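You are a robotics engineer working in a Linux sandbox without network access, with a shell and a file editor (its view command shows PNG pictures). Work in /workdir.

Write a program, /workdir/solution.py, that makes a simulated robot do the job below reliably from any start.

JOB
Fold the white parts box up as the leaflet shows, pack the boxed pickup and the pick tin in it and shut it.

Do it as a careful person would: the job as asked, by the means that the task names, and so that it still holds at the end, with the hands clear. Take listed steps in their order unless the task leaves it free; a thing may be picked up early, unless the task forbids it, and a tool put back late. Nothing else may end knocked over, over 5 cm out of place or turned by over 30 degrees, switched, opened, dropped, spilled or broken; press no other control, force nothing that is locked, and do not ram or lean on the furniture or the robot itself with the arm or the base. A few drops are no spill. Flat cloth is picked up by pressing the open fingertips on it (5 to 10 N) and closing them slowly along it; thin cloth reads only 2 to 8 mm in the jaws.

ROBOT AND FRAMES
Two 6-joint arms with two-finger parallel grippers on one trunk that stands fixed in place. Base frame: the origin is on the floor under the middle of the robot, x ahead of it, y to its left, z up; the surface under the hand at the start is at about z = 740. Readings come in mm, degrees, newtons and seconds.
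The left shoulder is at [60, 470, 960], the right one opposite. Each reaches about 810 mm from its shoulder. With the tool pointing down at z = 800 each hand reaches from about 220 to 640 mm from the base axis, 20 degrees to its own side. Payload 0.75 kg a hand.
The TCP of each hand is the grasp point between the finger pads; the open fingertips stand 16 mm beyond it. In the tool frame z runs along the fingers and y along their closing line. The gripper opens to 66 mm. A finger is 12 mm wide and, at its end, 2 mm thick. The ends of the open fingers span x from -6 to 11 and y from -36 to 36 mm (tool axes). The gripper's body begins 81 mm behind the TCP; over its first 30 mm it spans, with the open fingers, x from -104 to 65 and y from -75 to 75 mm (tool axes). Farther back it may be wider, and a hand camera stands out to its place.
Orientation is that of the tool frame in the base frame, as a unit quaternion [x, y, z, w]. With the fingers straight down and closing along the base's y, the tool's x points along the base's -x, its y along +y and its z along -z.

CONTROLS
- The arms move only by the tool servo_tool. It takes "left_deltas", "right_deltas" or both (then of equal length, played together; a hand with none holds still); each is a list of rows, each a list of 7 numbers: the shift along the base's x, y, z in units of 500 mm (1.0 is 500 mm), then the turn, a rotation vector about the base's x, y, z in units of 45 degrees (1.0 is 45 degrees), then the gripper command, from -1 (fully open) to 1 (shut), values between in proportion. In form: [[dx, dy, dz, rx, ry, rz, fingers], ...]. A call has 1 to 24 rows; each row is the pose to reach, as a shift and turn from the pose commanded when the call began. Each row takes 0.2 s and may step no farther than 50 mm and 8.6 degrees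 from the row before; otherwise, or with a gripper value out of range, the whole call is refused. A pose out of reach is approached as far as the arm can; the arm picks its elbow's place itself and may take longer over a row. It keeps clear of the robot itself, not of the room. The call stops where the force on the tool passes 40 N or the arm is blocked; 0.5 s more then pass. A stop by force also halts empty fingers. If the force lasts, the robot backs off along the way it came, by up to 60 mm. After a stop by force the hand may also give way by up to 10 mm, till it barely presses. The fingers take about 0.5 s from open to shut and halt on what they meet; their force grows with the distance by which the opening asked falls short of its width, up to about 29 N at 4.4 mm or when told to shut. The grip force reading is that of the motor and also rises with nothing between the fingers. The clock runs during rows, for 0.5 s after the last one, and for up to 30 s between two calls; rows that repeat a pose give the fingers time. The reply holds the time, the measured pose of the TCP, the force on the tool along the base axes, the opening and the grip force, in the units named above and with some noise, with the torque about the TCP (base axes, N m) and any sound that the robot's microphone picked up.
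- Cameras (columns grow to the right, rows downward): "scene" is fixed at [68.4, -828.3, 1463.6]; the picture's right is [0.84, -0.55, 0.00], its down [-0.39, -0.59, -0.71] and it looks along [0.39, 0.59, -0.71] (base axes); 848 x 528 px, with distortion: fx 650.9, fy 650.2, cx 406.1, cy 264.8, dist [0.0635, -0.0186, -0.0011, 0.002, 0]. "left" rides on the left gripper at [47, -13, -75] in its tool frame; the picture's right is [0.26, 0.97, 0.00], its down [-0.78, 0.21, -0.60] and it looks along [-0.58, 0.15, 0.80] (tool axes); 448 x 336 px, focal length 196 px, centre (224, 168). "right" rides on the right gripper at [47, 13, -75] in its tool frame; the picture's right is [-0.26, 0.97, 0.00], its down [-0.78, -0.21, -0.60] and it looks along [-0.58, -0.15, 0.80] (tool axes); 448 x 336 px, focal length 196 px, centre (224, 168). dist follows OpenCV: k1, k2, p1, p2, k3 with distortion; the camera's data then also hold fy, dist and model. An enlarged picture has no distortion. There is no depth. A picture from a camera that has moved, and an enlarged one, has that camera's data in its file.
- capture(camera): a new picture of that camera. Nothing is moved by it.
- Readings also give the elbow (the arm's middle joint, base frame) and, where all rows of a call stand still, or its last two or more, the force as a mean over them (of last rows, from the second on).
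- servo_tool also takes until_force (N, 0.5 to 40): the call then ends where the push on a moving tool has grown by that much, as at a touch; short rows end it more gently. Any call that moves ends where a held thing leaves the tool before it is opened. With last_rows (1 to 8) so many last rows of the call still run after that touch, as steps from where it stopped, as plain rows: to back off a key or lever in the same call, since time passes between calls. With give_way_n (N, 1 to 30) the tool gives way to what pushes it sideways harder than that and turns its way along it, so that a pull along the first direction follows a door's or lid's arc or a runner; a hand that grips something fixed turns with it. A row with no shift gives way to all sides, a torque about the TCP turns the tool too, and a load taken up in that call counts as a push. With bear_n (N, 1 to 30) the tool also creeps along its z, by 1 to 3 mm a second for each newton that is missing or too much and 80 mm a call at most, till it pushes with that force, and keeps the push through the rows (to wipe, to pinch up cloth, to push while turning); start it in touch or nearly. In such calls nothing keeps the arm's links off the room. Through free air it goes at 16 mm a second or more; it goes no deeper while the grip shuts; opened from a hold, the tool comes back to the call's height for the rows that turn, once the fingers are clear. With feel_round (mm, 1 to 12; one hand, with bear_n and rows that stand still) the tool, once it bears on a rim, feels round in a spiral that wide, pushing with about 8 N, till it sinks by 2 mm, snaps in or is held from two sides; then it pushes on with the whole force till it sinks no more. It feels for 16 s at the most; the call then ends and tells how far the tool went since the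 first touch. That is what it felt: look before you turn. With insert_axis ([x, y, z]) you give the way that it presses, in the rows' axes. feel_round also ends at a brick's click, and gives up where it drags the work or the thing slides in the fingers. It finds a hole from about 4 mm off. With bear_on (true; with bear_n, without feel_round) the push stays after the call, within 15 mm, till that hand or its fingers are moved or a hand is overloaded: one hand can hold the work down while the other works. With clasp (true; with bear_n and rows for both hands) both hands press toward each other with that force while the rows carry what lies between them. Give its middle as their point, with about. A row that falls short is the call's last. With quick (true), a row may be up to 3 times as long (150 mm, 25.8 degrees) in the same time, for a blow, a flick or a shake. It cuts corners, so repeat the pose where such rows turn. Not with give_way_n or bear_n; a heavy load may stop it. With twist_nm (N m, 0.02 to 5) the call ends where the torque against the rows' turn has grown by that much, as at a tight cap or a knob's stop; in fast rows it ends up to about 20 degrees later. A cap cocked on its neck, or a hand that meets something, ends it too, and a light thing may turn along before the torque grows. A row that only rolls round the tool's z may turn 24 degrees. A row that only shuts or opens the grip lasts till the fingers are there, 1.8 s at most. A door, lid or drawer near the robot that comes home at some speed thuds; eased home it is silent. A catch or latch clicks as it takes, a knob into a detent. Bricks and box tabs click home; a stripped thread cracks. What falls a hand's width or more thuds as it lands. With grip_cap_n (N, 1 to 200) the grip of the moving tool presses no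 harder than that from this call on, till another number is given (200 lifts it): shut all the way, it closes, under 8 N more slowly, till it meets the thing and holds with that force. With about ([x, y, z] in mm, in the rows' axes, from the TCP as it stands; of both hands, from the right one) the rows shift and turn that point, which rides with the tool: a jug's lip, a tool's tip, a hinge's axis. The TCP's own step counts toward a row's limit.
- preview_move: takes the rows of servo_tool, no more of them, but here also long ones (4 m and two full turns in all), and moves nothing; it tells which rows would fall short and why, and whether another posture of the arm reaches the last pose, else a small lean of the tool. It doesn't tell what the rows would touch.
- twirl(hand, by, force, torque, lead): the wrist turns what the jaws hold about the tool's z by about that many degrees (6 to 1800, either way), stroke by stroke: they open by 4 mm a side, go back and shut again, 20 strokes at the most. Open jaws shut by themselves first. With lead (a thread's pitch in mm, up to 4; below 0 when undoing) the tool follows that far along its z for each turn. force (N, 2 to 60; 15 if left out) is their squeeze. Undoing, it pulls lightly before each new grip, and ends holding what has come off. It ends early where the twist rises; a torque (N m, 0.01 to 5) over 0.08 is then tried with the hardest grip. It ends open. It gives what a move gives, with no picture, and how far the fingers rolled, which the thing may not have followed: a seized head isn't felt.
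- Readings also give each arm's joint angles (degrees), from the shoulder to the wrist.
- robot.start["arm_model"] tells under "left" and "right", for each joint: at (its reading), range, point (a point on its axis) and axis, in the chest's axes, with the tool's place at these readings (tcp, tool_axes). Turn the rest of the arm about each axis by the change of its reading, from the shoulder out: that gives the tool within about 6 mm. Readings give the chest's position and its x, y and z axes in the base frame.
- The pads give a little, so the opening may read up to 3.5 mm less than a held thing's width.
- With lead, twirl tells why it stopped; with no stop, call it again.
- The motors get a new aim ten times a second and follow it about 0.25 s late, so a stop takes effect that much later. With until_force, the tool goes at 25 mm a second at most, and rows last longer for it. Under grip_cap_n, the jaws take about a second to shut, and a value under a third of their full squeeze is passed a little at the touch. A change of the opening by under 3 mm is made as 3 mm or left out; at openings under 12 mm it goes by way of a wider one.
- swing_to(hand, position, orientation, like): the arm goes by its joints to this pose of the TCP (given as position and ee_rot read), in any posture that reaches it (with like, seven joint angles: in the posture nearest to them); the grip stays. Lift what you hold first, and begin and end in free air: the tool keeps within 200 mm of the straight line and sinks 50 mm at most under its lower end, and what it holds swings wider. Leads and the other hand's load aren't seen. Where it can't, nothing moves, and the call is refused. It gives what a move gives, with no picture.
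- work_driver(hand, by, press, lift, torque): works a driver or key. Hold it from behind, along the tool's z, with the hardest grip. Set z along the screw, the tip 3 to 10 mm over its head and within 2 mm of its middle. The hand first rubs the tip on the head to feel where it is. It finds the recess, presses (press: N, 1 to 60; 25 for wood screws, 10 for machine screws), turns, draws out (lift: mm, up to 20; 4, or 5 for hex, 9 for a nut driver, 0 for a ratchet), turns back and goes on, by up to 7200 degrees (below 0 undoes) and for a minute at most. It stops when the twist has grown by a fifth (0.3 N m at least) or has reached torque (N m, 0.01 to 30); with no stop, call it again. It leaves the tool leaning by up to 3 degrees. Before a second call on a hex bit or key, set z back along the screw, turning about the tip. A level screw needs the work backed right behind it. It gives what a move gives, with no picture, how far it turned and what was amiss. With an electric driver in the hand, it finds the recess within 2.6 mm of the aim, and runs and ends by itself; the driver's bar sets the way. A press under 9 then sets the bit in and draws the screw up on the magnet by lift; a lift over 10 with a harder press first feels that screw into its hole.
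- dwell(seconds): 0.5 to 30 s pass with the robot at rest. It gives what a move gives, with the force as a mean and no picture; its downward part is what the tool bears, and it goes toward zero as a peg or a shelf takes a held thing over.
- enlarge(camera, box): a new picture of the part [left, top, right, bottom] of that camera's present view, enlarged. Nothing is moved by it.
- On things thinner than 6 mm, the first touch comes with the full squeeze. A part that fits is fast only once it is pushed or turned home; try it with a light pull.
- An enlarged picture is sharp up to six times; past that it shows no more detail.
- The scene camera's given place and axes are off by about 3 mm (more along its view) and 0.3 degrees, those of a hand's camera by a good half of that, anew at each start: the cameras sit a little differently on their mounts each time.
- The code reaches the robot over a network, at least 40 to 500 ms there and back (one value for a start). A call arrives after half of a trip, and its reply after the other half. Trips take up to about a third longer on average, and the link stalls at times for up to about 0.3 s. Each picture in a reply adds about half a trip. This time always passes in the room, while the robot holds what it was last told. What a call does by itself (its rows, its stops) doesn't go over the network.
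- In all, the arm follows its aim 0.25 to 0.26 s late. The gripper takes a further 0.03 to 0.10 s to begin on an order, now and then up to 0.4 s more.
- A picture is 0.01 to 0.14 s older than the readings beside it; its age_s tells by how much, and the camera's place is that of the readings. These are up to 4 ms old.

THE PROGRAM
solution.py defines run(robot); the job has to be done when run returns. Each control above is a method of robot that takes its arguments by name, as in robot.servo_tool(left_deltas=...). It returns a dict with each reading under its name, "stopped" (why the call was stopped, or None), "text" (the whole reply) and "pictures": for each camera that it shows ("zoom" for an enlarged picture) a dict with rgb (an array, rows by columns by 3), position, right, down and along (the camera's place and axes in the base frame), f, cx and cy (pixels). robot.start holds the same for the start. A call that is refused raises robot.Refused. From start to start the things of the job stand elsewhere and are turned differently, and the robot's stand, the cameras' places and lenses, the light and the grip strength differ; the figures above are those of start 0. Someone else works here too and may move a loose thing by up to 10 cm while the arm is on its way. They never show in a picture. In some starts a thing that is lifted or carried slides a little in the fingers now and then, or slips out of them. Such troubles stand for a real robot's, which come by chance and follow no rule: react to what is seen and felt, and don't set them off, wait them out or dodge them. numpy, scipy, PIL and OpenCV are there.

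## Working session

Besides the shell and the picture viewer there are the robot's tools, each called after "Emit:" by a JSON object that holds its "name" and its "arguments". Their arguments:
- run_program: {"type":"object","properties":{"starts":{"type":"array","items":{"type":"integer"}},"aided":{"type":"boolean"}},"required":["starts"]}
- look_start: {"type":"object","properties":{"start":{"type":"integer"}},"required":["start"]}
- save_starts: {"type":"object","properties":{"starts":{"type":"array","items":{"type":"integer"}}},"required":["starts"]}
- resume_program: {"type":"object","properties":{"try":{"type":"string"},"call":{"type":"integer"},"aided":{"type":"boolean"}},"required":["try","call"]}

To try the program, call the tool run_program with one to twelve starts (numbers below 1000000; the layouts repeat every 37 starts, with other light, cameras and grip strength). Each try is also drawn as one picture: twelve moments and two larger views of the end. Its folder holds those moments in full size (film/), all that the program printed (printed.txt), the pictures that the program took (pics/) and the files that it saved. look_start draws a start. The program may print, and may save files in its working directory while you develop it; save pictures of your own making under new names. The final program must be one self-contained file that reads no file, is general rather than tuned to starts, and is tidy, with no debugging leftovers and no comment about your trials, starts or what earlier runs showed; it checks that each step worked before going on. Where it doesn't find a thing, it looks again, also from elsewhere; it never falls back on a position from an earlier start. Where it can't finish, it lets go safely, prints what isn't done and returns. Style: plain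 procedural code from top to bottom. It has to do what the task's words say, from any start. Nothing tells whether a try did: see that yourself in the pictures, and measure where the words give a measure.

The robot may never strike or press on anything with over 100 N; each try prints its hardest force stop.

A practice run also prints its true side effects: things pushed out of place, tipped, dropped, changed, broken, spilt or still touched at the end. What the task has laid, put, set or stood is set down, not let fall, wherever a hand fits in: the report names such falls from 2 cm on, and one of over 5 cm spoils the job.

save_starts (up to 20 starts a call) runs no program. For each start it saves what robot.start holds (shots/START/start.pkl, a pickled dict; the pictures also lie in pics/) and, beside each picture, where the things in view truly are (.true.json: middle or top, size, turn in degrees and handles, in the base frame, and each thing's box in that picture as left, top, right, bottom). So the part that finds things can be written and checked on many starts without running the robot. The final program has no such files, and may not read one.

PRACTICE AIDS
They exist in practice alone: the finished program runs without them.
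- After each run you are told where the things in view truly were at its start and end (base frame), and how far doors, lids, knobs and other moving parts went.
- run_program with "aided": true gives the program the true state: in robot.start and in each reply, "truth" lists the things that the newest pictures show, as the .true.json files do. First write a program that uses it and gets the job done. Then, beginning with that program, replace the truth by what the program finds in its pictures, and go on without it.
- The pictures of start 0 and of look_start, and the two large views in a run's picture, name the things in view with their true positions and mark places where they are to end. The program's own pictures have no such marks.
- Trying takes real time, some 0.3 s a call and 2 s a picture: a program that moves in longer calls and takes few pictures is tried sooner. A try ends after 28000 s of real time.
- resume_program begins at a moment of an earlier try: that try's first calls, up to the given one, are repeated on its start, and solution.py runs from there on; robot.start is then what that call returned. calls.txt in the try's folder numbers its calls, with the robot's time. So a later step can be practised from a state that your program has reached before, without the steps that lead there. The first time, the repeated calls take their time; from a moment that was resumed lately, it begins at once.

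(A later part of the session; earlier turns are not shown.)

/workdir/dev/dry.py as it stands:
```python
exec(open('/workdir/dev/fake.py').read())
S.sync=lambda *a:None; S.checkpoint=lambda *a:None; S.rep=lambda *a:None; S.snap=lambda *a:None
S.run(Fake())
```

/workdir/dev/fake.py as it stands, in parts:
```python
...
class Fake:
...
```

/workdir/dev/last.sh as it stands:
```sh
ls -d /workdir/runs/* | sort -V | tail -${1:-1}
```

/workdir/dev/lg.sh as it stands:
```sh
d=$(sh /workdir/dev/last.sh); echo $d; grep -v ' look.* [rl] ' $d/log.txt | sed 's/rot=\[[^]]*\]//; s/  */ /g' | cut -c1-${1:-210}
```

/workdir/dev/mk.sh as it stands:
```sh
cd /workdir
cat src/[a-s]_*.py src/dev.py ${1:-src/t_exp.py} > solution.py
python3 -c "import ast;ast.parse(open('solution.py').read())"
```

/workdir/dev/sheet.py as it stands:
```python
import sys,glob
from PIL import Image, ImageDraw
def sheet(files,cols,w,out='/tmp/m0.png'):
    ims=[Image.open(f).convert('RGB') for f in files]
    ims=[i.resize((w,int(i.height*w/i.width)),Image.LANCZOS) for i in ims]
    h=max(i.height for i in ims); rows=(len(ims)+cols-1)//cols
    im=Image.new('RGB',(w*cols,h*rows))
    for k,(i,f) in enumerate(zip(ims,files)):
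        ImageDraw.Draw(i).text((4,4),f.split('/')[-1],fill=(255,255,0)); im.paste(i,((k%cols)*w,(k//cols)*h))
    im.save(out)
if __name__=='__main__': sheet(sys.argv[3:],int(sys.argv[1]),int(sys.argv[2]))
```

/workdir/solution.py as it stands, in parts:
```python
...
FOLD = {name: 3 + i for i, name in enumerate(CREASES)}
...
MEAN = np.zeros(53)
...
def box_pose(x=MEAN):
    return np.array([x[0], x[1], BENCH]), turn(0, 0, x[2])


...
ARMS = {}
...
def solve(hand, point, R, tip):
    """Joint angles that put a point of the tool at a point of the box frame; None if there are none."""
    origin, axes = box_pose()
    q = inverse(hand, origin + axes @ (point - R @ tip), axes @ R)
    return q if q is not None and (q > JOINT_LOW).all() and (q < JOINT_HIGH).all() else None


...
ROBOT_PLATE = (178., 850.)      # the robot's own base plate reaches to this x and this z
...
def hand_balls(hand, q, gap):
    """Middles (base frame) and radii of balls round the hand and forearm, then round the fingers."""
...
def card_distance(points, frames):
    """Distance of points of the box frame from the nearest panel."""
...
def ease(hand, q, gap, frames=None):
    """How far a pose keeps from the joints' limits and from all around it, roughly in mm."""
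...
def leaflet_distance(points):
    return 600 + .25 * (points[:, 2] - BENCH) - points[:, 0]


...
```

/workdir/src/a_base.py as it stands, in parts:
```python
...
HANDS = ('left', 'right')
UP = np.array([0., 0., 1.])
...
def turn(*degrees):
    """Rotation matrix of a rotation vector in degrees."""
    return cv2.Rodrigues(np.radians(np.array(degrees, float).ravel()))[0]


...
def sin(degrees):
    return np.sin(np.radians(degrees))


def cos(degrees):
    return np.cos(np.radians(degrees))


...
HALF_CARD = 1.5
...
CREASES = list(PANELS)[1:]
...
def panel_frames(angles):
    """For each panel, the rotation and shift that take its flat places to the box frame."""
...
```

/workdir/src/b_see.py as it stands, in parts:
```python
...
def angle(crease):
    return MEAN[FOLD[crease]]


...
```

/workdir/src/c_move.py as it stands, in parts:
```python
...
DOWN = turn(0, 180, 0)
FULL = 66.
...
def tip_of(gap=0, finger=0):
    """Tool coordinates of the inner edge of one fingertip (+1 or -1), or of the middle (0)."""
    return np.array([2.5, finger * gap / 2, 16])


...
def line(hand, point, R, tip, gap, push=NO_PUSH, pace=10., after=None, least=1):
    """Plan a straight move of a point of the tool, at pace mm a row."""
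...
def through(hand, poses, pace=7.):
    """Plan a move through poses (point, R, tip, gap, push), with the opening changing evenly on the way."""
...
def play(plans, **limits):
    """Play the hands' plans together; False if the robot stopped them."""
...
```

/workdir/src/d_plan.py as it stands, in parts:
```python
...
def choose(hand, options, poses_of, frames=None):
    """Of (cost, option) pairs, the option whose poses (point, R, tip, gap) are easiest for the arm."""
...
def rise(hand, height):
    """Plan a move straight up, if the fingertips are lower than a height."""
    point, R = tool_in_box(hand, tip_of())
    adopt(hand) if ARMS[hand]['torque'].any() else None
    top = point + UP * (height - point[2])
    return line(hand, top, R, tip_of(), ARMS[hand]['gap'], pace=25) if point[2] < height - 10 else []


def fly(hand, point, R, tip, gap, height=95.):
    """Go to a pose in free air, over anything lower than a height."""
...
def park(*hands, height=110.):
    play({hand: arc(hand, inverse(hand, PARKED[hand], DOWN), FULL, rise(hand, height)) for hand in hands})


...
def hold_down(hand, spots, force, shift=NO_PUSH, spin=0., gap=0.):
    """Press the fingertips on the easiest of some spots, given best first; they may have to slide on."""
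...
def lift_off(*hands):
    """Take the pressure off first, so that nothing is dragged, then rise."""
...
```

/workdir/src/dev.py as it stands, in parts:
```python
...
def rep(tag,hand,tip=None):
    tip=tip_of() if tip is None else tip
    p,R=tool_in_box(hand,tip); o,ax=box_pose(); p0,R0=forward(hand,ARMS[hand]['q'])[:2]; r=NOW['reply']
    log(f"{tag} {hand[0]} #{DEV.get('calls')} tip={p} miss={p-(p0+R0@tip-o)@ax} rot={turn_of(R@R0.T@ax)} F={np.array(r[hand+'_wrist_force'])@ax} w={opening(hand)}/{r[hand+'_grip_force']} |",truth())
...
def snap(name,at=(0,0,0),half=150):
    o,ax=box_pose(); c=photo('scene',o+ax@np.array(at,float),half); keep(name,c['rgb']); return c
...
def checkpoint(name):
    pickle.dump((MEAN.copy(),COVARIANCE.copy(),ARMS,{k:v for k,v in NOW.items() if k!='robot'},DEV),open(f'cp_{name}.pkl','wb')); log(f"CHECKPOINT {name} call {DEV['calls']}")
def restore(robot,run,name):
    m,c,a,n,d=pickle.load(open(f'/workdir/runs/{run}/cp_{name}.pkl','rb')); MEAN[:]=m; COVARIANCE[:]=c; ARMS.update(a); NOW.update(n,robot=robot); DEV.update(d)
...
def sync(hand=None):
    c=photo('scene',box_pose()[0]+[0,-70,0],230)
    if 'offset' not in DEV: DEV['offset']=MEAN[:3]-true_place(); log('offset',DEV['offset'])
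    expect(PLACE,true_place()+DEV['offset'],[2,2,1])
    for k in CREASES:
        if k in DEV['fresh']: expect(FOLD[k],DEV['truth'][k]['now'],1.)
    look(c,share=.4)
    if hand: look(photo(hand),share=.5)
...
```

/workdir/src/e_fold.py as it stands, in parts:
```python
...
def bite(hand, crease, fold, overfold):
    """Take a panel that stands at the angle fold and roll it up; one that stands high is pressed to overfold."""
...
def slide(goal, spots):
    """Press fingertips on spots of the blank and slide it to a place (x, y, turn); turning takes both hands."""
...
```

View /tmp/m0.png

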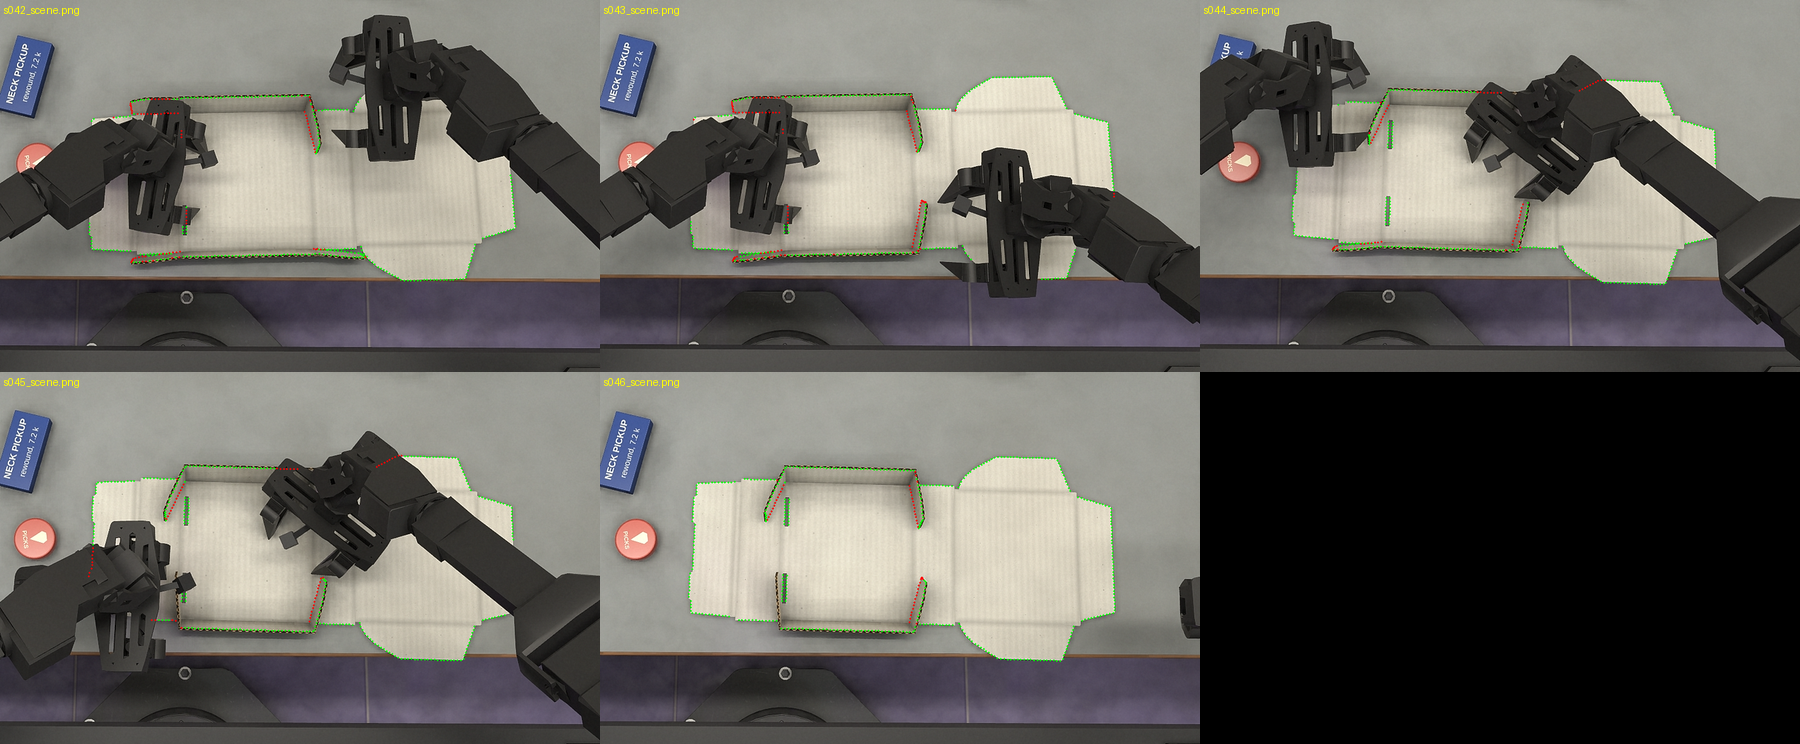

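```bash
cd /workdir
cat >> src/e_fold.py <<'E'


def fold_front(hand):
    """A fingertip raises the front wall and rolls the inner wall over it, while the other backs the front."""
    out = np.array([0, 1., 0])

    def pose(option, front, curl, force, off=0.):
        finger, sideways = option
        folds = np.zeros(len(CREASES))
        folds[:3] = front, curl, curl
        axes, shift = panel_frames(folds)['inner']
        point = axes @ [0, 175.5, -HALF_CARD] + shift + off * out
        across, up = 83.1 - point[1], point[2] - 20
        if front < 90:
            lean, gap = np.interp(front, [0, 60], [42, 55]), np.interp(front, [15, 75], [0, FULL])
        else:
            lean, gap = np.degrees(np.arctan2(up, across)), min(FULL, np.hypot(up, across))
        R = turn(-max(0, lean), 0, 0) @ turn(0, sideways, 0) @ np.array([np.cross(finger * out, UP), -finger * out, -UP]).T
        return point, R, tip_of(gap, finger), gap, force * axes[:, 2]

    curl = (angle('top') + angle('inner')) / 2
    stages = [(0, curl, 0, 32), (0, curl, 1, 8), (15, 24, 1.5), (30, 25, 1.5), (45, 26, 1.5), (60, 28, 1.5), (75, 30, 1.5)]
    stages += [(90, curl, 2.5 * (curl < 55)) for curl in (33, 42, 51, 60, 69, 78, 88)]
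    options = [(abs(sideways) / 3, (finger, sideways)) for finger in (1, -1) for sideways in (-20, -10, 0, 10, 20)]
    option = choose(hand, options, lambda option: [pose(option, *stage)[:4] for stage in stages[::3]])
    poses = [pose(option, *stage) for stage in stages]
    fly(hand, *poses[0][:4])
    for p, stage in zip(poses[1:], stages[1:]):
        play({hand: through(hand, [p])}, grip_cap_n=200); rep(f'front {stage}', hand, p[2])
        if stage[:2] in ((0, curl), (45, 26), (90, 33), (90, 60), (90, 78)): snap('front', (0, 90, 20), 110)
    point, R, tip, gap, _ = poses[-1]
    play({hand: line(hand, point + 5 * out, R, tip_of(), 0, least=5)}); rep('pinch', hand)
    play({hand: line(hand, point + 5 * out, R, tip_of(), 30, least=3)}); rep('open', hand)
    play({hand: rise(hand, 90)})
E
cat > src/t_exp.py <<'E'
def run(robot):
    restore(robot,'025_start12','ears')
    for i in range(2):
        bite('left','top',angle('top')+angle('inner'),100); sync('left')
    park('left'); checkpoint('curled')
    hold_down('right',[(0,-50),(0,-110)],15,gap=FULL)
    fold_front('left'); sync('left')
    lift_off('right'); park(*HANDS); sync(); checkpoint('front')
E
sh dev/mk.sh; cat dev/fake.py | head -40; python3 dev/dry.py 2>&1 | tail -20
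```

```text
import sys,os,types
sys.path.insert(0,'/workdir'); os.makedirs('/tmp/fk',exist_ok=True); os.chdir('/tmp/fk')
import solution as S, numpy as np
from scipy.spatial.transform import Rotation
class Fake:
    verbose=False
    def servo_tool(s,**k):
        r=dict(S.NOW['reply'],stopped=None,text=''); r.pop('truth',None)
        for h in S.HANDS:
            if h+'_deltas' in k:
                if s.verbose: print(h,'\n',np.array(k[h+'_deltas'])*[500,500,500,45,45,45,33])
                p,R=S.forward(h,S.ARMS[h]['q']-S.MEAN[S.ERRORS[h][:6]])[:2]
                r[h+'_position']=p; r[h+'_ee_rot']=Rotation.from_matrix(R).as_quat(); r[h+'_gripper_width']=S.ARMS[h]['gap']
                if s.verbose: print('q',S.ARMS[h]['q'])
        return r
S.log=lambda *a:print(*a)
  choose left margin -3 cost 10.0 #0
Traceback (most recent call last):
  File "/workdir/dev/dry.py", line 3, in <module>
    S.run(Fake())
    ~~~~~^^^^^^^^
  File "/workdir/solution.py", line 933, in run
    bite('left','top',angle('top')+angle('inner'),100); sync('left')
    ~~~~^^^^^^^^^^^^^^^^^^^^^^^^^^^^^^^^^^^^^^^^^^^^^^
  File "/workdir/solution.py", line 736, in bite
    option = choose(hand, options, lambda option: [pose(option, 0, gap), pose(option, *rolling[-1])])
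  File "/workdir/solution.py", line 606, in choose
    raise Failed(f'the {hand} hand has no room for its work')
solution.Failed: the left hand has no room for its work
```

```bash
cd /workdir; cat > dev/why.py <<'E'
exec(open('/workdir/dev/fake.py').read())
from solution import *
def parts(hand,q,gap,frames=None):
    if q is None: return 'unreachable'
    limits = dict(q1=2 * (67 - q[1]), q2=q[2] - 28, q4l=q[4] - 10, q4h=2 * (122 - q[4]), q3=110 - abs(q[3]), q5=172 - abs(q[5]))
    balls, radii = hand_balls(hand, q, gap)
    other = HANDS[hand == 'left']
    others, other_radii = hand_balls(other, ARMS[other]['q'], ARMS[other]['gap'])
    limits['apart'] = (np.linalg.norm(balls[:, None] - others, axis=2) - radii[:, None] - other_radii).min() - 10
    plate = np.linalg.norm(np.maximum(balls[:, [0, 2]] - ROBOT_PLATE, 0), axis=1)
    origin, axes = box_pose()
    body = (balls[:-6] - origin) @ axes
    card = np.minimum(card_distance(body, frames or panel_frames(MEAN[3:17])), body[:, 2]) - radii[:-6]
    limits.update(plate=(plate - radii).min(), card=card.min() + 5, leaf=(leaflet_distance(balls) - radii).min())
    return ' '.join(f'{k}={v:.0f}' for k,v in sorted(limits.items(),key=lambda kv:kv[1])[:2])
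_choose=S.choose
def choose2(hand, options, poses_of, frames=None):
    sc=sorted([(min(25, *(ease(hand, solve(hand, *pose[:3]), pose[3], frames) for pose in poses_of(o)))-c,i) for i,(c,o) in enumerate(options)])[::-1]
    for s,i in sc[:int(os.environ.get('TOP',2))]:
        o=options[i][1]; print('   ',hand,f'#{i} score {s:.0f}',o if len(str(o))<30 else '',[parts(hand,solve(hand,*p[:3]),p[3],frames) for p in poses_of(o)])
    return _choose(hand,options,poses_of,frames)
S.choose=choose2
S.sync=lambda *a:None; S.checkpoint=lambda *a:None; S.rep=lambda *a:None; S.snap=lambda *a:None
if __name__=='__main__': S.run(Fake())
E
TOP=3 python3 dev/why.py 2>&1 | grep -v '^  File\|^    [ ~]*[~^]' | head; sed -i "s/bite('left','top'/bite('right','top'/; s/sync('left')$/sync('right')/; s/park('left'); checkpoint/park('right'); checkpoint/" src/t_exp.py; sh dev/mk.sh; TOP=2 python3 dev/why.py 2>&1 | cut -c1-250| head -30
```

```text
    left #0 score -13 (1, -30) ['q4l=28 card=29', 'q1=-3 card=11']
    left #7 score -15 (-1, -30) ['q4l=28 card=30', 'q1=-5 card=9']
    left #10 score -99 (-1, 0) ['q1=38 q2=45', 'unreachable']
  choose left margin -3 cost 10.0 #0
Traceback (most recent call last):
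Traceback (most recent call last):
  File "/workdir/dev/why.py", line 24, in <module>
    if __name__=='__main__': S.run(Fake())
                             ~~~~~^^^^^^^^
  File "/workdir/solution.py", line 933, in run
    bite('right','top',angle('top')+angle('inner'),100); sync('right')
    ~~~~^^^^^^^^^^^^^^^^^^^^^^^^^^^^^^^^^^^^^^^^^^^^^^^
  File "/workdir/solution.py", line 736, in bite
    option = choose(hand, options, lambda option: [pose(option, 0, gap), pose(option, *rolling[-1])])
  File "/workdir/dev/why.py", line 21, in choose2
    return _choose(hand,options,poses_of,frames)
  File "/workdir/solution.py", line 606, in choose
    raise Failed(f'the {hand} hand has no room for its work')
solution.Failed: the right hand has no room for its work
```

```bash
cd /workdir; cat > dev/map.py <<'E'
exec(open('/workdir/dev/fake.py').read())
from solution import *
S.sync=lambda *a:None; S.checkpoint=lambda *a:None; S.rep=lambda *a:None; S.snap=lambda *a:None; S.log=lambda *a:None
class Got(Exception): pass
def ch(hand, options, poses_of, frames=None):
    raise Got(max(min(25, *(ease(hand, solve(hand, *pose[:3]), pose[3], frames) for pose in poses_of(o))) for c,o in options))
S.choose=ch
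def m(f,*a,**k):
    try: f(*a,**k)
    except Got as g: return int(g.args[0])
S.restore(Fake(),'025_start12','ears')
base=MEAN.copy()
ops={'sideF':lambda:min(m(bite,'right','far side',f,147) for f in (0,60)),'sideN':lambda:min(m(bite,'right','near side',f,147) for f in (0,60)),
 'holdL':lambda:m(hold_down,'left',[(0,60),(0,110)],15,gap=66),
 'ebf':lambda:m(fold_ear,'right','far','back',143),'ebn':lambda:m(fold_ear,'right','near','back',143),
 'eff':lambda:m(fold_ear,'left','far','front',143),'efn':lambda:m(fold_ear,'left','near','front',143),
 'topR':lambda:m(bite,'right','top',0,100),'topL':lambda:m(bite,'left','top',0,100),'front':lambda:m(fold_front,'left'),
 'wF':lambda:min(m(bite,'right','far wing',f,147) for f in (0,60)),'wN':lambda:min(m(bite,'right','near wing',f,147) for f in (0,60)),'flap':lambda:min(m(bite,'right','flap',f,147) for f in (0,60))}
if __name__=='__main__':
  print('      ',' '.join(f'{k:>5}' for k in ops))
  for th in map(float,sys.argv[1:] or [0]):
   for cx in (360,400):
    for cy in (-190,-160,-130,-100,-50,0):
        row=[]
        for k,f in ops.items():
            MEAN[:]=base; MEAN[:3]=cx,cy,th
            if k.startswith('side'): MEAN[3:17]=0
            if k[0]=='e' : 
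                for c in CREASES:
                    if 'ear' in c: MEAN[FOLD[c]]=0
            row.append(f())
        print(th,cx,cy,' '.join(f'{v:5d}' for v in row))
E
python3 dev/map.py 0
```

```text
       sideF sideN holdL   ebf   ebn   eff   efn  topR  topL front    wF    wN  flap
0.0 360 -190    25    -4    25    23     9   -99     8    16   -99   -99    18     2    25
0.0 360 -160    25    -4    25    23     9   -99     8    11   -99   -49    24     2    25
0.0 360 -130    25    -4    25    24     9     9     9     6   -99     1    20     2    25
0.0 360 -100    25    -4    25    25     9    21     9    -1    -3    11    23     2    25
0.0 360 -50    17    -4    25    25     9    25     9   -99    12    25    20     2    25
0.0 360 0     9    -4    25    25    10    25     8   -99    23    25    25     2    25
0.0 400 -190    25    25    18    25    17   -99     7    11   -99   -99    18    25    25
0.0 400 -160    21    25    25    25    15   -99    14     9   -99   -99    17    25    25
0.0 400 -130    21    25    25    25    13   -99    20     4   -99     0    19    24    25
0.0 400 -100    12    24    25    25    11     7    25    -5   -99     4    18    24    25
0.0 400 -50     6    18    25    25    13    24    22   -99    10    18    20    25    25
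0.0 400 0    -2    13    25    25    17    25    17   -99    17    25    25    25    25
```

```bash
cd /workdir; cat > src/t_exp.py <<'E'
def run(robot):
    restore(robot,'025_start12','ears')
    slide(np.array([365,-165,MEAN[2]]),{'right':[(0,-20)]}); sync()
    for i in range(2):
        bite('right','top',angle('top')+angle('inner'),100); sync('right')
    slide(np.array([370,-65,MEAN[2]]),{'right':[(0,-20)]}); 
    park('right'); sync(); checkpoint('curled')
    hold_down('right',[(0,-50),(0,-110)],15,gap=FULL)
    fold_front('left'); sync('left')
    lift_off('right'); park(*HANDS); sync(); checkpoint('front')
E
sh dev/mk.sh; TOP=1 python3 dev/why.py 2>&1 | cut -c1-250| head -30
```

```text
    right #17 score 25  ['card=27 q4l=38', 'card=31 q4l=34']
  choose right margin 25 cost 0.3 #17
    right #3 score 12 (1, 0) ['q1=22 q2=30', 'q5=12 card=16']
  choose right margin 12 cost 0.0 #3
  gripped 0 expected 61.8
Traceback (most recent call last):
  File "/workdir/dev/why.py", line 24, in <module>
    if __name__=='__main__': S.run(Fake())
                             ~~~~~^^^^^^^^
  File "/workdir/solution.py", line 934, in run
    bite('right','top',angle('top')+angle('inner'),100); sync('right')
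    ~~~~^^^^^^^^^^^^^^^^^^^^^^^^^^^^^^^^^^^^^^^^^^^^^^^
  File "/workdir/solution.py", line 743, in bite
    play({hand: steps(option, rolling, 17, FULL)})
                ~~~~~^^^^^^^^^^^^^^^^^^^^^^^^^^^
  File "/workdir/solution.py", line 732, in steps
    return [step_at(hand, *pose(option, roll, gap)[:3], max(0, gap - squeeze), -force * UP) for roll, gap in stages]
            ~~~~~~~^^^^^^^^^^^^^^^^^^^^^^^^^^^^^^^^^^^^^^^^^^^^^^^^^^^^^^^^^^^^^^^^^^^^^^^^
  File "/workdir/solution.py", line 449, in step_at
    raise Failed(f'the {hand} hand cannot reach its work')
solution.Failed: the right hand cannot reach its work
```

```bash
cd /workdir; sed -i 's/lambda option: \[pose(option, 0, gap), pose(option, \*rolling\[-1\])\])/lambda option: [pose(option, *stage) for stage in [(0, gap)] + rolling[2::2]])/' src/e_fold.py; sh dev/mk.sh; TOP=2 python3 dev/why.py 2>&1 | cut -c1-250| head -30
```

```text
    right #17 score 25  ['card=27 q4l=38', 'card=31 q4l=34']
    right #20 score 23  ['card=29 q4l=44', 'card=25 q4l=37']
  choose right margin 25 cost 0.3 #17
    right #10 score 9 (-1, 0) ['q1=21 q2=28', 'q4l=38 q1=39', 'q4l=27 card=31', 'card=19 q4l=19', 'card=9 q4l=18']
    right #11 score 7 (-1, 10) ['q1=11 q2=19', 'q1=31 q2=38', 'card=35 q4l=39', 'card=23 q4l=33', 'card=15 q4l=31']
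  choose right margin 9 cost 0.0 #10
  gripped 0 expected 61.8
    right #10 score 9 (-1, 0) ['q1=21 q2=28', 'q4l=38 q1=39', 'q4l=27 card=31', 'card=19 q4l=19', 'card=9 q4l=18']
    right #11 score 7 (-1, 10) ['q1=11 q2=19', 'q1=31 q2=38', 'card=35 q4l=39', 'card=23 q4l=33', 'card=15 q4l=31']
  choose right margin 9 cost 0.0 #10
  gripped 0 expected 61.8
    right #20 score 23  ['card=29 q4l=37', 'card=29 q1=45']
    right #16 score 23  ['card=30 q4l=31', 'card=34 q4l=38']
  choose right margin 25 cost 2.2 #20
    right #21 score 25  ['card=28 q1=46', 'card=28 q1=46']
    right #17 score 25  ['card=30 q4l=36', 'card=30 q4l=36']
  choose right margin 25 cost 0.2 #21
    left #7 score 14 (-1, 0) ['q4l=26 q3=27', 'q3=26 q4l=28', 'q3=15 q4l=30', 'q4l=22 card=38', 'apart=14 q1=29']
    left #8 score 14 (-1, 10) ['card=29 q4l=37', 'q3=40 q4l=40', 'q3=30 q4l=40', 'q4l=36 q1=42', 'q1=17 apart=19']
  choose left margin 14 cost 0.0 #7
```

Emit:
{"name": "resume_program", "arguments": {"try": "runs/025_start12", "call": 212, "aided": true}}

```text
start 12: the program ran to its end; ended at 607 s after 59 calls; force stops 0; side effects: none; picture: runs/026_start12/film.png
truly, at the start (base frame, mm): white parts box middle [425.0, -79.0, 741.0], turned -175.0 degrees; boxed pickup middle [501.0, 188.0, 750.0], turned -14.0 degrees; white parts box inside top [425.0, -81.0, 743.0], turned -175.0 degrees; pick tin middle [392.0, 169.0, 749.0], turned -171.0 degrees; white parts box right side middle [313.0, -88.0, 741.0], turned to -0.0 degrees (shut 90.0, open 0.0); white parts box right back ear middle [321.0, -194.0, 741.0], turned to 0.0 degrees (shut 90.0, open 0.0); white parts box back wall middle [433.0, -186.0, 741.0], turned to -0.0 degrees (shut 90.0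, open 0.0); white parts box right front ear middle [304.0, 20.0, 741.0], turned to -0.0 degrees (shut 90.0, open 0.0); white parts box front wall middle [416.0, 28.0, 741.0], turned to -0.0 degrees (shut 90.0, open 0.0); white parts box right lid wing middle [340.0, -299.0, 741.0], turned to 0.0 degrees (shut 90.0, open 0.0); white parts box inner wall middle [412.0, 85.0, 741.0], turned to -0.0 degrees (shut 90.0, open 0.0); white parts box wall top middle [414.0, 57.0, 741.0], turned to -0.0 degrees (shut 90.0, open 0.0); white parts box lid middle [441.0, -287.0, 741.0], turned to 0.0 degrees (shut 90.0, open 0.0); white parts box left side middle [536.0, -70.0, 741.0], turned to 0.0 degrees (shut 90.0, open 0.0); white parts box left back ear middle [545.0, -176.0, 741.0], turned to 0.0 degrees (shut 90.0, open 0.0); green power lead middle [390.0, 421.0, 743.0]
truly, at the end (base frame, mm): white parts box middle [371.0, -70.0, 741.0], turned -178.0 degrees; boxed pickup middle [501.0, 188.0, 750.0], turned -14.0 degrees; white parts box inside top [371.0, -71.0, 743.0], turned -178.0 degrees; pick tin middle [392.0, 169.0, 749.0], turned -171.0 degrees; bush nut middle [341.0, -555.0, 753.0], turned -90.0 degrees; green power lead middle [390.0, 421.0, 743.0]; white parts box lid flap middle [383.0, -376.0, 742.0], turned to 0.0 degrees (shut 90.0, open 0.0); bush nut middle [341.0, -597.0, 753.0], turned -90.0 degrees; white parts box right lid wing middle [277.0, -286.0, 742.0], turned to 0.2 degrees (shut 90.0, open 0.0); white parts box lid middle [379.0, -279.0, 742.0], turned to -0.2 degrees (shut 90.0, open 0.0); bush nut middle [341.0, -639.0, 753.0], turned -90.0 degrees; green power plug middle [483.0, 388.0, 745.0], turned -90.0 degrees; green power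 plug middle [483.0, 452.0, 745.0], turned -90.0 degrees; red jack plug middle [473.0, 527.0, 747.0], turned -90.0 degrees; peg board middle [324.0, -660.0, 749.0], turned -90.0 degrees; white parts box left lid wing middle [481.0, -278.0, 742.0], turned to 0.2 degrees (shut 90.0, open 0.0)
truly, parts that move: white parts box right side turns from 90 (shut) to 0 (open) degrees: -0 at the start, -0 to 86.1 on the way, 82.8 at the end; white parts box right back ear turns from 90 (shut) to 0 (open) degrees: 0 at the start, -6.6 to 150.5 on the way, 76.3 at the end; white parts box back wall turns from 90 (shut) to 0 (open) degrees: -0 at the start, -0 to 0.2 on the way, 0.2 at the end; white parts box right front ear turns from 90 (shut) to 0 (open) degrees: -0 at the start, -6.6 to 161.6 on the way, 84.4 at the end; white parts box front wall turns from 90 (shut) to 0 (open) degrees: -0 at the start, -0.3 to 91.7 on the way, 51.4 at the end; white parts box right lid wing turns from 90 (shut) to 0 (open) degrees: 0 at the start, 0 to 0.3 on the way, 0.2 at the end; white parts box inner wall turns from 90 (shut) to 0 (open) degrees: -0 at the start, -0.1 to 122.7 on the way, 69.4 at the end; white parts box wall top turns from 90 (shut) to 0 (open) degrees: -0 at the start, -0 to 26.2 on the way, 11.7 at the end
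```

```bash
cd /workdir; sh dev/lg.sh 230; d=$(sh dev/last.sh); python3 dev/sheet.py 3 600 $d/s0*front.png $(ls $d/s0*scene.png | tail -1)
```

```text
/workdir/runs/026_start12
 choose right margin 25 cost 0.3 #17
 look47 s 329/361 Sf=79 Sn=76 Eff=67 Efn=84 Ebf=79 Ebn=77 box=367.5,-163.0,-0.8 || Sf=80 Sn=77 Eff=67 Efn=84 Ebf=79 Ebn=76 box=365,-159,741,-1 t0
 choose right margin 9 cost 0.0 #10
press r #221 tip=[ 0.3 128.8 5.2] miss=[0.3 1.3 2.2] F=[-0.2 -2.4 21. ] w=66.0/0.7 | Sf=80 Sn=77 Eff=67 Efn=84 Ebf=79 Ebn=76 T=1 box=365,-159,742,-1 t0
 gripped 59.5 expected 61.8
done inset 5 r #223 tip=[ -1.6 126.1 5.6] miss=[-1.6 -2.4 1.7] F=[ 2.7 6.2 16.4] w=55.8/5.5 | Sf=80 Sn=77 Eff=67 Efn=84 Ebf=79 Ebn=76 T=25 I=24 box=367,-162,742,1 t0
 look48 s 310/365 Sf=79 Sn=76 Eff=67 Efn=84 Ebf=79 Ebn=76 T=7 I=6 box=368.9,-170.9,1.0 || Sf=80 Sn=77 Eff=67 Efn=84 Ebf=79 Ebn=76 T=7 I=6 box=366,-167,742,1 t0
 choose right margin 14 cost 3.3 #11
press r #229 tip=[ 0.2 127.6 4.7] miss=[0.2 0.4 1.7] F=[-3.9 -5.3 20.7] w=66.0/0.1 | Sf=80 Sn=77 Eff=67 Efn=84 Ebf=79 Ebn=76 T=7 I=6 box=366,-167,742,1 t0
 gripped 59.8 expected 61.0
done inset 5 r #231 tip=[ -0.6 126.9 5.2] miss=[-0.6 -1.3 1.2] F=[ 3.1 7.7 18.3] w=54.7/5.7 | Sf=80 Sn=77 Eff=67 Efn=84 Ebf=79 Ebn=76 T=26 I=36 box=368,-168,742,2 t0
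 look50 s 291/352 Sf=80 Sn=76 Eff=67 Efn=84 Ebf=79 Ebn=77 T=8 I=12 box=370.1,-174.2,2.3 || Sf=80 Sn=77 Eff=67 Efn=84 Ebf=79 Ebn=76 T=8 I=12 box=367,-170,742,2 t0
 choose right margin 25 cost 0.4 #13
 look52 s 431/478 Sf=79 Sn=76 Eff=67 Efn=84 Ebf=80 Ebn=77 F=1 T=8 I=12 box=371.5,-69.5,2.3 || Ebf=79 Ebn=76 box=369,-66,741,2 t0
CHECKPOINT curled call 241
 choose right margin 25 cost 0.2 #21
 choose left margin 17 cost 3.3 #8
front (0, np.float64(9.863759790102716), 1, 8) l #246 tip=[ 1.4 185. 12.9] miss=[ 1.4 3.2 -0.5] F=[-4.9 9. 4.1] w=0.0/8.7 | Sf=80 Sn=77 Eff=67 Efn=84 Ebf=79 Ebn=76 T=7 I=12 box=369,-67,741,2 t0
front (15, 24, 1.5) l #248 tip=[ 4. 154.6 53.3] miss=[4. 0.7 2.8] F=[ 0.1 1.6 -0.2] w=0.0/8.5 | Sf=80 Sn=77 Eff=67 Efn=84 Ebf=79 Ebn=76 F=12 T=24 I=32 box=369,-67,741,2 t0
front (30, 25, 1.5) l #249 tip=[ 3.8 139. 69.4] miss=[3.8 1.5 1.5] F=[-0.5 2.7 -2. ] w=16.0/0.1 | Sf=80 Sn=77 Eff=67 Efn=84 Ebf=79 Ebn=76 F=26 T=25 I=31 box=369,-67,741,2 t0
front (45, 26, 1.5) l #250 tip=[ 3.6 117.9 81.2] miss=[3.6 0.9 1.2] F=[-2.7 3.8 2. ] w=33.3/0.2 | Sf=75 Sn=77 Eff=71 Efn=84 Ebf=79 Ebn=76 F=43 T=25 I=31 box=369,-67,741,2 t0
front (60, 28, 1.5) l #252 tip=[ 2. 93.4 84.9] miss=[ 2. 0.5 -0.7] F=[-2.7 4.2 2.6] w=49.3/0.0 | Sf=71 Sn=77 Eff=80 Efn=84 Ebf=79 Ebn=76 F=64 T=22 I=26 box=369,-67,741,2 t0
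front (75, 30, 1.5) l #253 tip=[ 3.3 68.6 86.5] miss=[3.3 0.1 2.5] F=[-3.2 3.3 4.6] w=66.0/0.0 | Sf=71 Sn=77 Eff=86 Efn=87 Ebf=79 Ebn=76 F=81 T=21 I=26 box=369,-67,741,2 t0
front (90, 33, 2.5) l #254 tip=[ 3. 47.4 75.8] miss=[3. 1.9 1.5] F=[-2.4 6.6 6.1] w=66.0/0.0 | Sf=74 Sn=77 Eff=101 Efn=96 Ebf=79 Ebn=76 F=92 T=24 I=37 box=369,-67,741,2 t0
front (90, 42, 2.5) l #256 tip=[ 3.6 43.9 69. ] miss=[3.6 2.6 6.1] F=[-3.5 7.3 4.2] w=60.2/0.1 | Sf=75 Sn=78 Eff=102 Efn=96 Ebf=79 Ebn=76 F=92 T=22 I=52 box=369,-67,741,2 t0
front (90, 51, 2.5) l #257 tip=[ 4.5 41.4 64.9] miss=[ 4.5 0.7 14.2] F=[-5.5 12.7 18.3] w=52.7/1.8 | Sf=76 Sn=78 Eff=103 Efn=96 Ebf=79 Ebn=76 F=92 T=22 I=59 box=370,-68,741,2 t0
front (90, 60, 0.0) l #258 tip=[ 5.7 39.6 61.5] miss=[ 5.7 -4. 22.3] F=[-10.1 16.2 21.8] w=43.9/0.8 | Sf=78 Sn=79 Eff=104 Efn=96 Ebf=79 Ebn=76 F=92 T=22 I=65 box=371,-69,741,2 t0
front (90, 69, 0.0) l #260 tip=[ 6.3 42.6 56.2] miss=[ 6.3 -7.2 27. ] F=[-6. 11.3 22.4] w=38.4/11.4 | Sf=81 Sn=80 Eff=103 Efn=96 Ebf=79 Ebn=76 F=91 T=17 I=79 box=371,-70,741,2 t0
front (90, 78, 0.0) l #261 tip=[ 7. 51.8 45.6] miss=[ 7. -6.9 24.1] F=[-1.5 5.1 20.4] w=27.5/16.3 | Sf=84 Sn=82 Eff=91 Efn=91 Ebf=79 Ebn=76 F=91 T=17 I=105 box=371,-70,741,2 t0
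front (90, 88, 0.0) l #263 tip=[ 6.9 61.2 42.2] miss=[ 6.9 -9.4 25.4] F=[-1.5 7.3 20.2] w=21.1/26.8 | Sf=84 Sn=84 Eff=90 Efn=90 Ebf=79 Ebn=76 F=90 T=22 I=115 box=371,-70,741,2 t0
pinch l #264 tip=[ 7.1 68.9 41.4] miss=[ 7.1 -6.7 24.5] F=[-5.8 10.4 21.2] w=17.7/22.7 | Sf=85 Sn=85 Eff=90 Efn=90 Ebf=79 Ebn=76 F=90 T=25 I=119 box=371,-70,741,2 t0
open l #265 tip=[ 3.5 68.8 28.5] miss=[ 3.5 -6.8 11.7] F=[ 1.6 -2.3 6.3] w=30.9/1.0 | Sf=86 Sn=86 Eff=90 Efn=90 Ebf=79 Ebn=76 F=90 T=26 I=123 box=371,-70,741,2 t0
 look58 s 239/344 Sf=79 Sn=82 Eff=80 Efn=84 Ebf=79 Ebn=76 F=51 T=11 I=69 box=373.8,-73.3,2.3 || Sf=80 Sn=83 Eff=80 Efn=84 Ebf=79 Ebn=76 F=51 T=12 I=69 box=371,-70,741,2 t0
 look60 s 388/449 Sf=79 Sn=82 Eff=80 Efn=84 Ebf=79 Ebn=76 F=51 T=12 I=69 box=373.8,-73.2,2.2 || Ebf=79 Ebn=76 box=371,-70,741,2 t0
CHECKPOINT front call 271
```

View /tmp/m0.png

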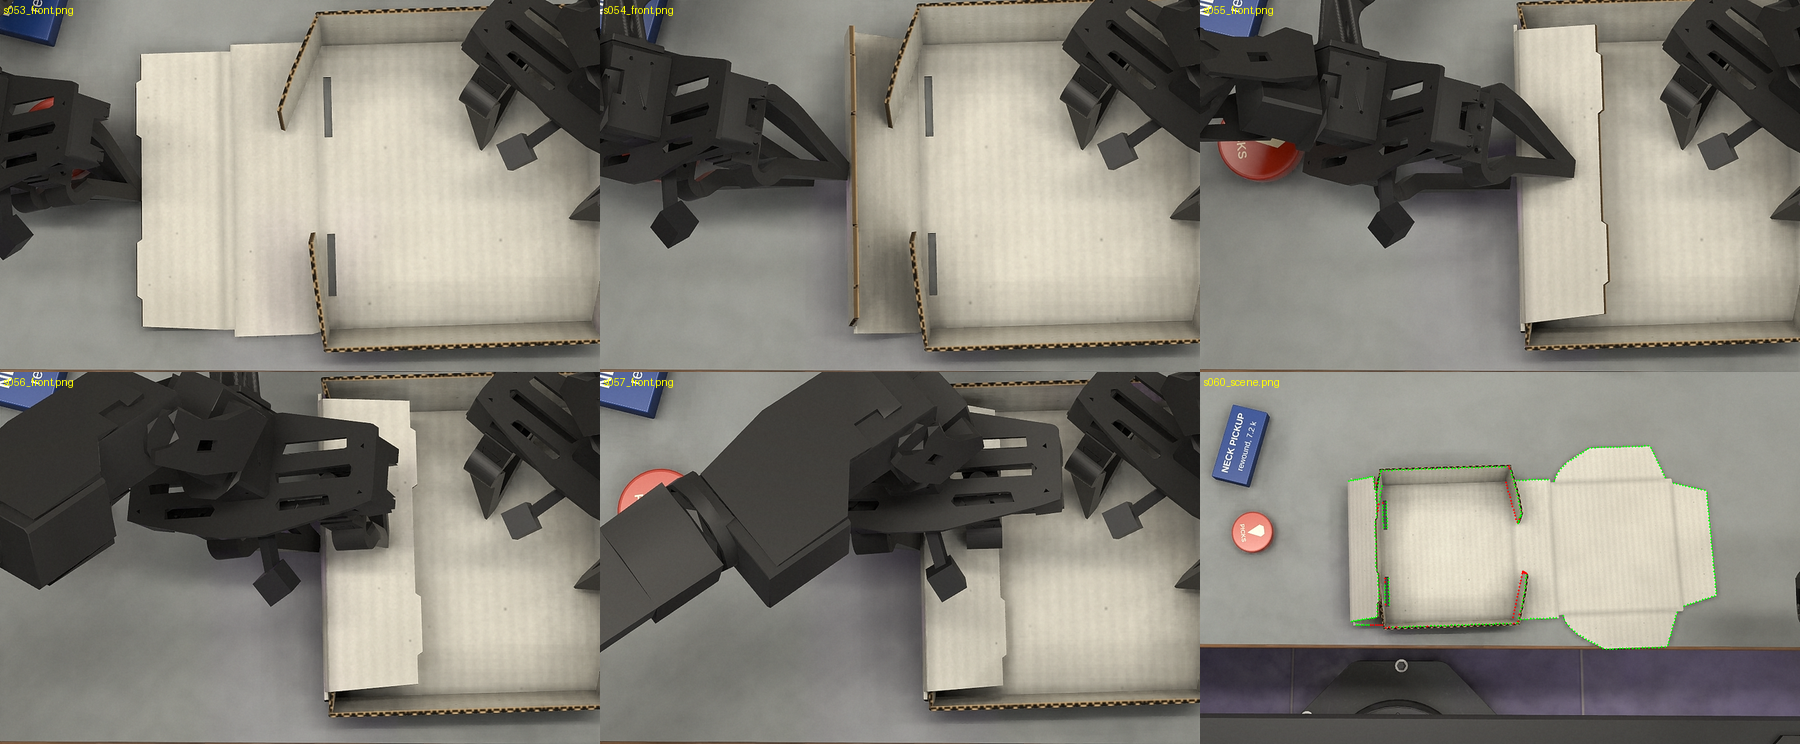

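```bash
cd /workdir
cat > src/t_exp.py <<'E'
def flatten(hand, side, folds):
    s = 1 if side == 'far' else -1
    inward = np.array([-s, 0, 0.])
    def pose(option, fold, force):
        along, across = -cos(fold) * inward + sin(fold) * UP, sin(fold) * inward + cos(fold) * UP
        return np.array([s * 86.5, -15, HALF_CARD]) + 43 * along - HALF_CARD * across, option, tip_of(), 0, force * across
    options = [(abs(lean) / 3 + abs(back) / 3, turn(lean, 0, 0) @ turn(0, back, 0) @ turn(0, 0, yaw) @ DOWN) for lean in (0, 12, 24) for back in (0, -12) for yaw in (90, -90)]
    option = choose(hand, options, lambda option: [pose(option, fold, 0)[:4] for fold in (55, 170)])
    fly(hand, *pose(option, 52, 0)[:4])
    play({hand: through(hand, [pose(option, fold, force) for fold, force in ((70, 0), (90, .5), (110, 1.5), (130, 2.5))])}); rep('130', hand)
    for fold, force in folds:
        play({hand: through(hand, [pose(option, fold, force)])}); rep(f'{fold} {force}', hand)
    snap('flat', (s*60, 0, 0), 150)
    play({hand: through(hand, [pose(option, fold, force) for fold, force in ((150, 2), (130, 1), (110, 0), (90, 0), (65, 0))])}); rep('back', hand)
    play({hand: rise(hand, 85)}); rep('up', hand)
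def run(robot):
    restore(robot,'024_start12','sides')
    hold_down('left',[(0,160)],15,gap=FULL)
    flatten('right','far',((145,4),(152,6),(158,9),(162,12),(166,16),(170,20))); sync()
    flatten('right','near',((145,4),(152,6),(158,9),(162,12))); sync()
    lift_off('left'); park(*HANDS); sync(); checkpoint('flatsides')
E
sh dev/mk.sh; TOP=1 python3 dev/why.py 2>&1 | cut -c1-250| head -30
```

```text
    left #25 score 25  ['q1=36 card=45', 'q1=36 card=45']
  choose left margin 25 cost 0.2 #25
    right #1 score 25  ['q1=25 q2=26', 'q5=39 q1=42']
  choose right margin 25 cost 0.0 #1
    right #0 score 24  ['plate=30 q4l=37', 'apart=24 q4l=39']
  choose right margin 24 cost 0.0 #0
```

Emit:
{"name": "resume_program", "arguments": {"try": "runs/024_start12", "call": 153, "aided": true}}

```text
start 12: the program ran to its end; ended at 404 s after 29 calls; force stops 0; side effects: none; picture: runs/027_start12/film.png
truly, at the start (base frame, mm): white parts box middle [425.0, -79.0, 741.0], turned -175.0 degrees; boxed pickup middle [501.0, 188.0, 750.0], turned -14.0 degrees; white parts box inside top [425.0, -81.0, 743.0], turned -175.0 degrees; pick tin middle [392.0, 169.0, 749.0], turned -171.0 degrees; white parts box right side middle [313.0, -88.0, 741.0], turned to -0.0 degrees (shut 90.0, open 0.0); white parts box right back ear middle [321.0, -194.0, 741.0], turned to 0.0 degrees (shut 90.0, open 0.0); white parts box back wall middle [433.0, -186.0, 741.0], turned to -0.0 degrees (shut 90.0, open 0.0); white parts box right front ear middle [304.0, 20.0, 741.0], turned to -0.0 degrees (shut 90.0, open 0.0); white parts box front wall middle [416.0, 28.0, 741.0], turned to -0.0 degrees (shut 90.0, open 0.0); white parts box right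 lid wing middle [340.0, -299.0, 741.0], turned to 0.0 degrees (shut 90.0, open 0.0); white parts box inner wall middle [412.0, 85.0, 741.0], turned to -0.0 degrees (shut 90.0, open 0.0); white parts box wall top middle [414.0, 57.0, 741.0], turned to -0.0 degrees (shut 90.0, open 0.0); white parts box lid middle [441.0, -287.0, 741.0], turned to 0.0 degrees (shut 90.0, open 0.0); white parts box left side middle [536.0, -70.0, 741.0], turned to 0.0 degrees (shut 90.0, open 0.0); white parts box left back ear middle [545.0, -176.0, 741.0], turned to 0.0 degrees (shut 90.0, open 0.0); green power lead middle [390.0, 421.0, 743.0]
truly, at the end (base frame, mm): white parts box middle [377.0, -87.0, 742.0], turned -178.0 degrees; boxed pickup middle [501.0, 188.0, 750.0], turned -14.0 degrees; white parts box inside top [377.0, -89.0, 743.0], turned -178.0 degrees; pick tin middle [392.0, 169.0, 749.0], turned -171.0 degrees; bush nut middle [341.0, -555.0, 753.0], turned -90.0 degrees; green power lead middle [390.0, 421.0, 743.0]; white parts box lid flap middle [386.0, -393.0, 742.0], turned to 0.0 degrees (shut 90.0, open 0.0); bush nut middle [341.0, -597.0, 753.0], turned -90.0 degrees; white parts box right lid wing middle [282.0, -303.0, 742.0], turned to 0.3 degrees (shut 90.0, open 0.0); white parts box lid middle [383.0, -296.0, 742.0], turned to -0.0 degrees (shut 90.0, open 0.0); bush nut middle [341.0, -639.0, 753.0], turned -90.0 degrees; green power plug middle [483.0, 388.0, 745.0], turned -90.0 degrees; green power plug middle [483.0, 452.0, 745.0], turned -90.0 degrees; red jack plug middle [473.0, 527.0, 747.0], turned -90.0 degrees; peg board middle [324.0, -660.0, 749.0], turned -90.0 degrees; white parts box right back ear middle [283.0, -195.0,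 767.0], turned to -19.7 degrees (shut 90.0, open 0.0)
truly, parts that move: white parts box right side turns from 90 (shut) to 0 (open) degrees: -0 at the start, -0 to 151.9 on the way, 88.1 at the end; white parts box right back ear turns from 90 (shut) to 0 (open) degrees: 0 at the start, -37.2 to 0 on the way, -19.7 at the end; white parts box back wall turns from 90 (shut) to 0 (open) degrees: -0 at the start, -0 to 0.1 on the way, 0 at the end; white parts box right front ear turns from 90 (shut) to 0 (open) degrees: -0 at the start, -36.9 to -0 on the way, -19.5 at the end; white parts box front wall turns from 90 (shut) to 0 (open) degrees: -0 at the start, -0 to 0.1 on the way, -0 at the end; white parts box right lid wing turns from 90 (shut) to 0 (open) degrees: 0 at the start, 0 to 0.3 on the way, 0.3 at the end; white parts box inner wall turns from 90 (shut) to 0 (open) degrees: -0 at the start, -0.1 to -0 on the way, -0.1 at the end; white parts box wall top turns from 90 (shut) to 0 (open) degrees: -0 at the start, -0 to 0.1 on the way, 0.1 at the end
```

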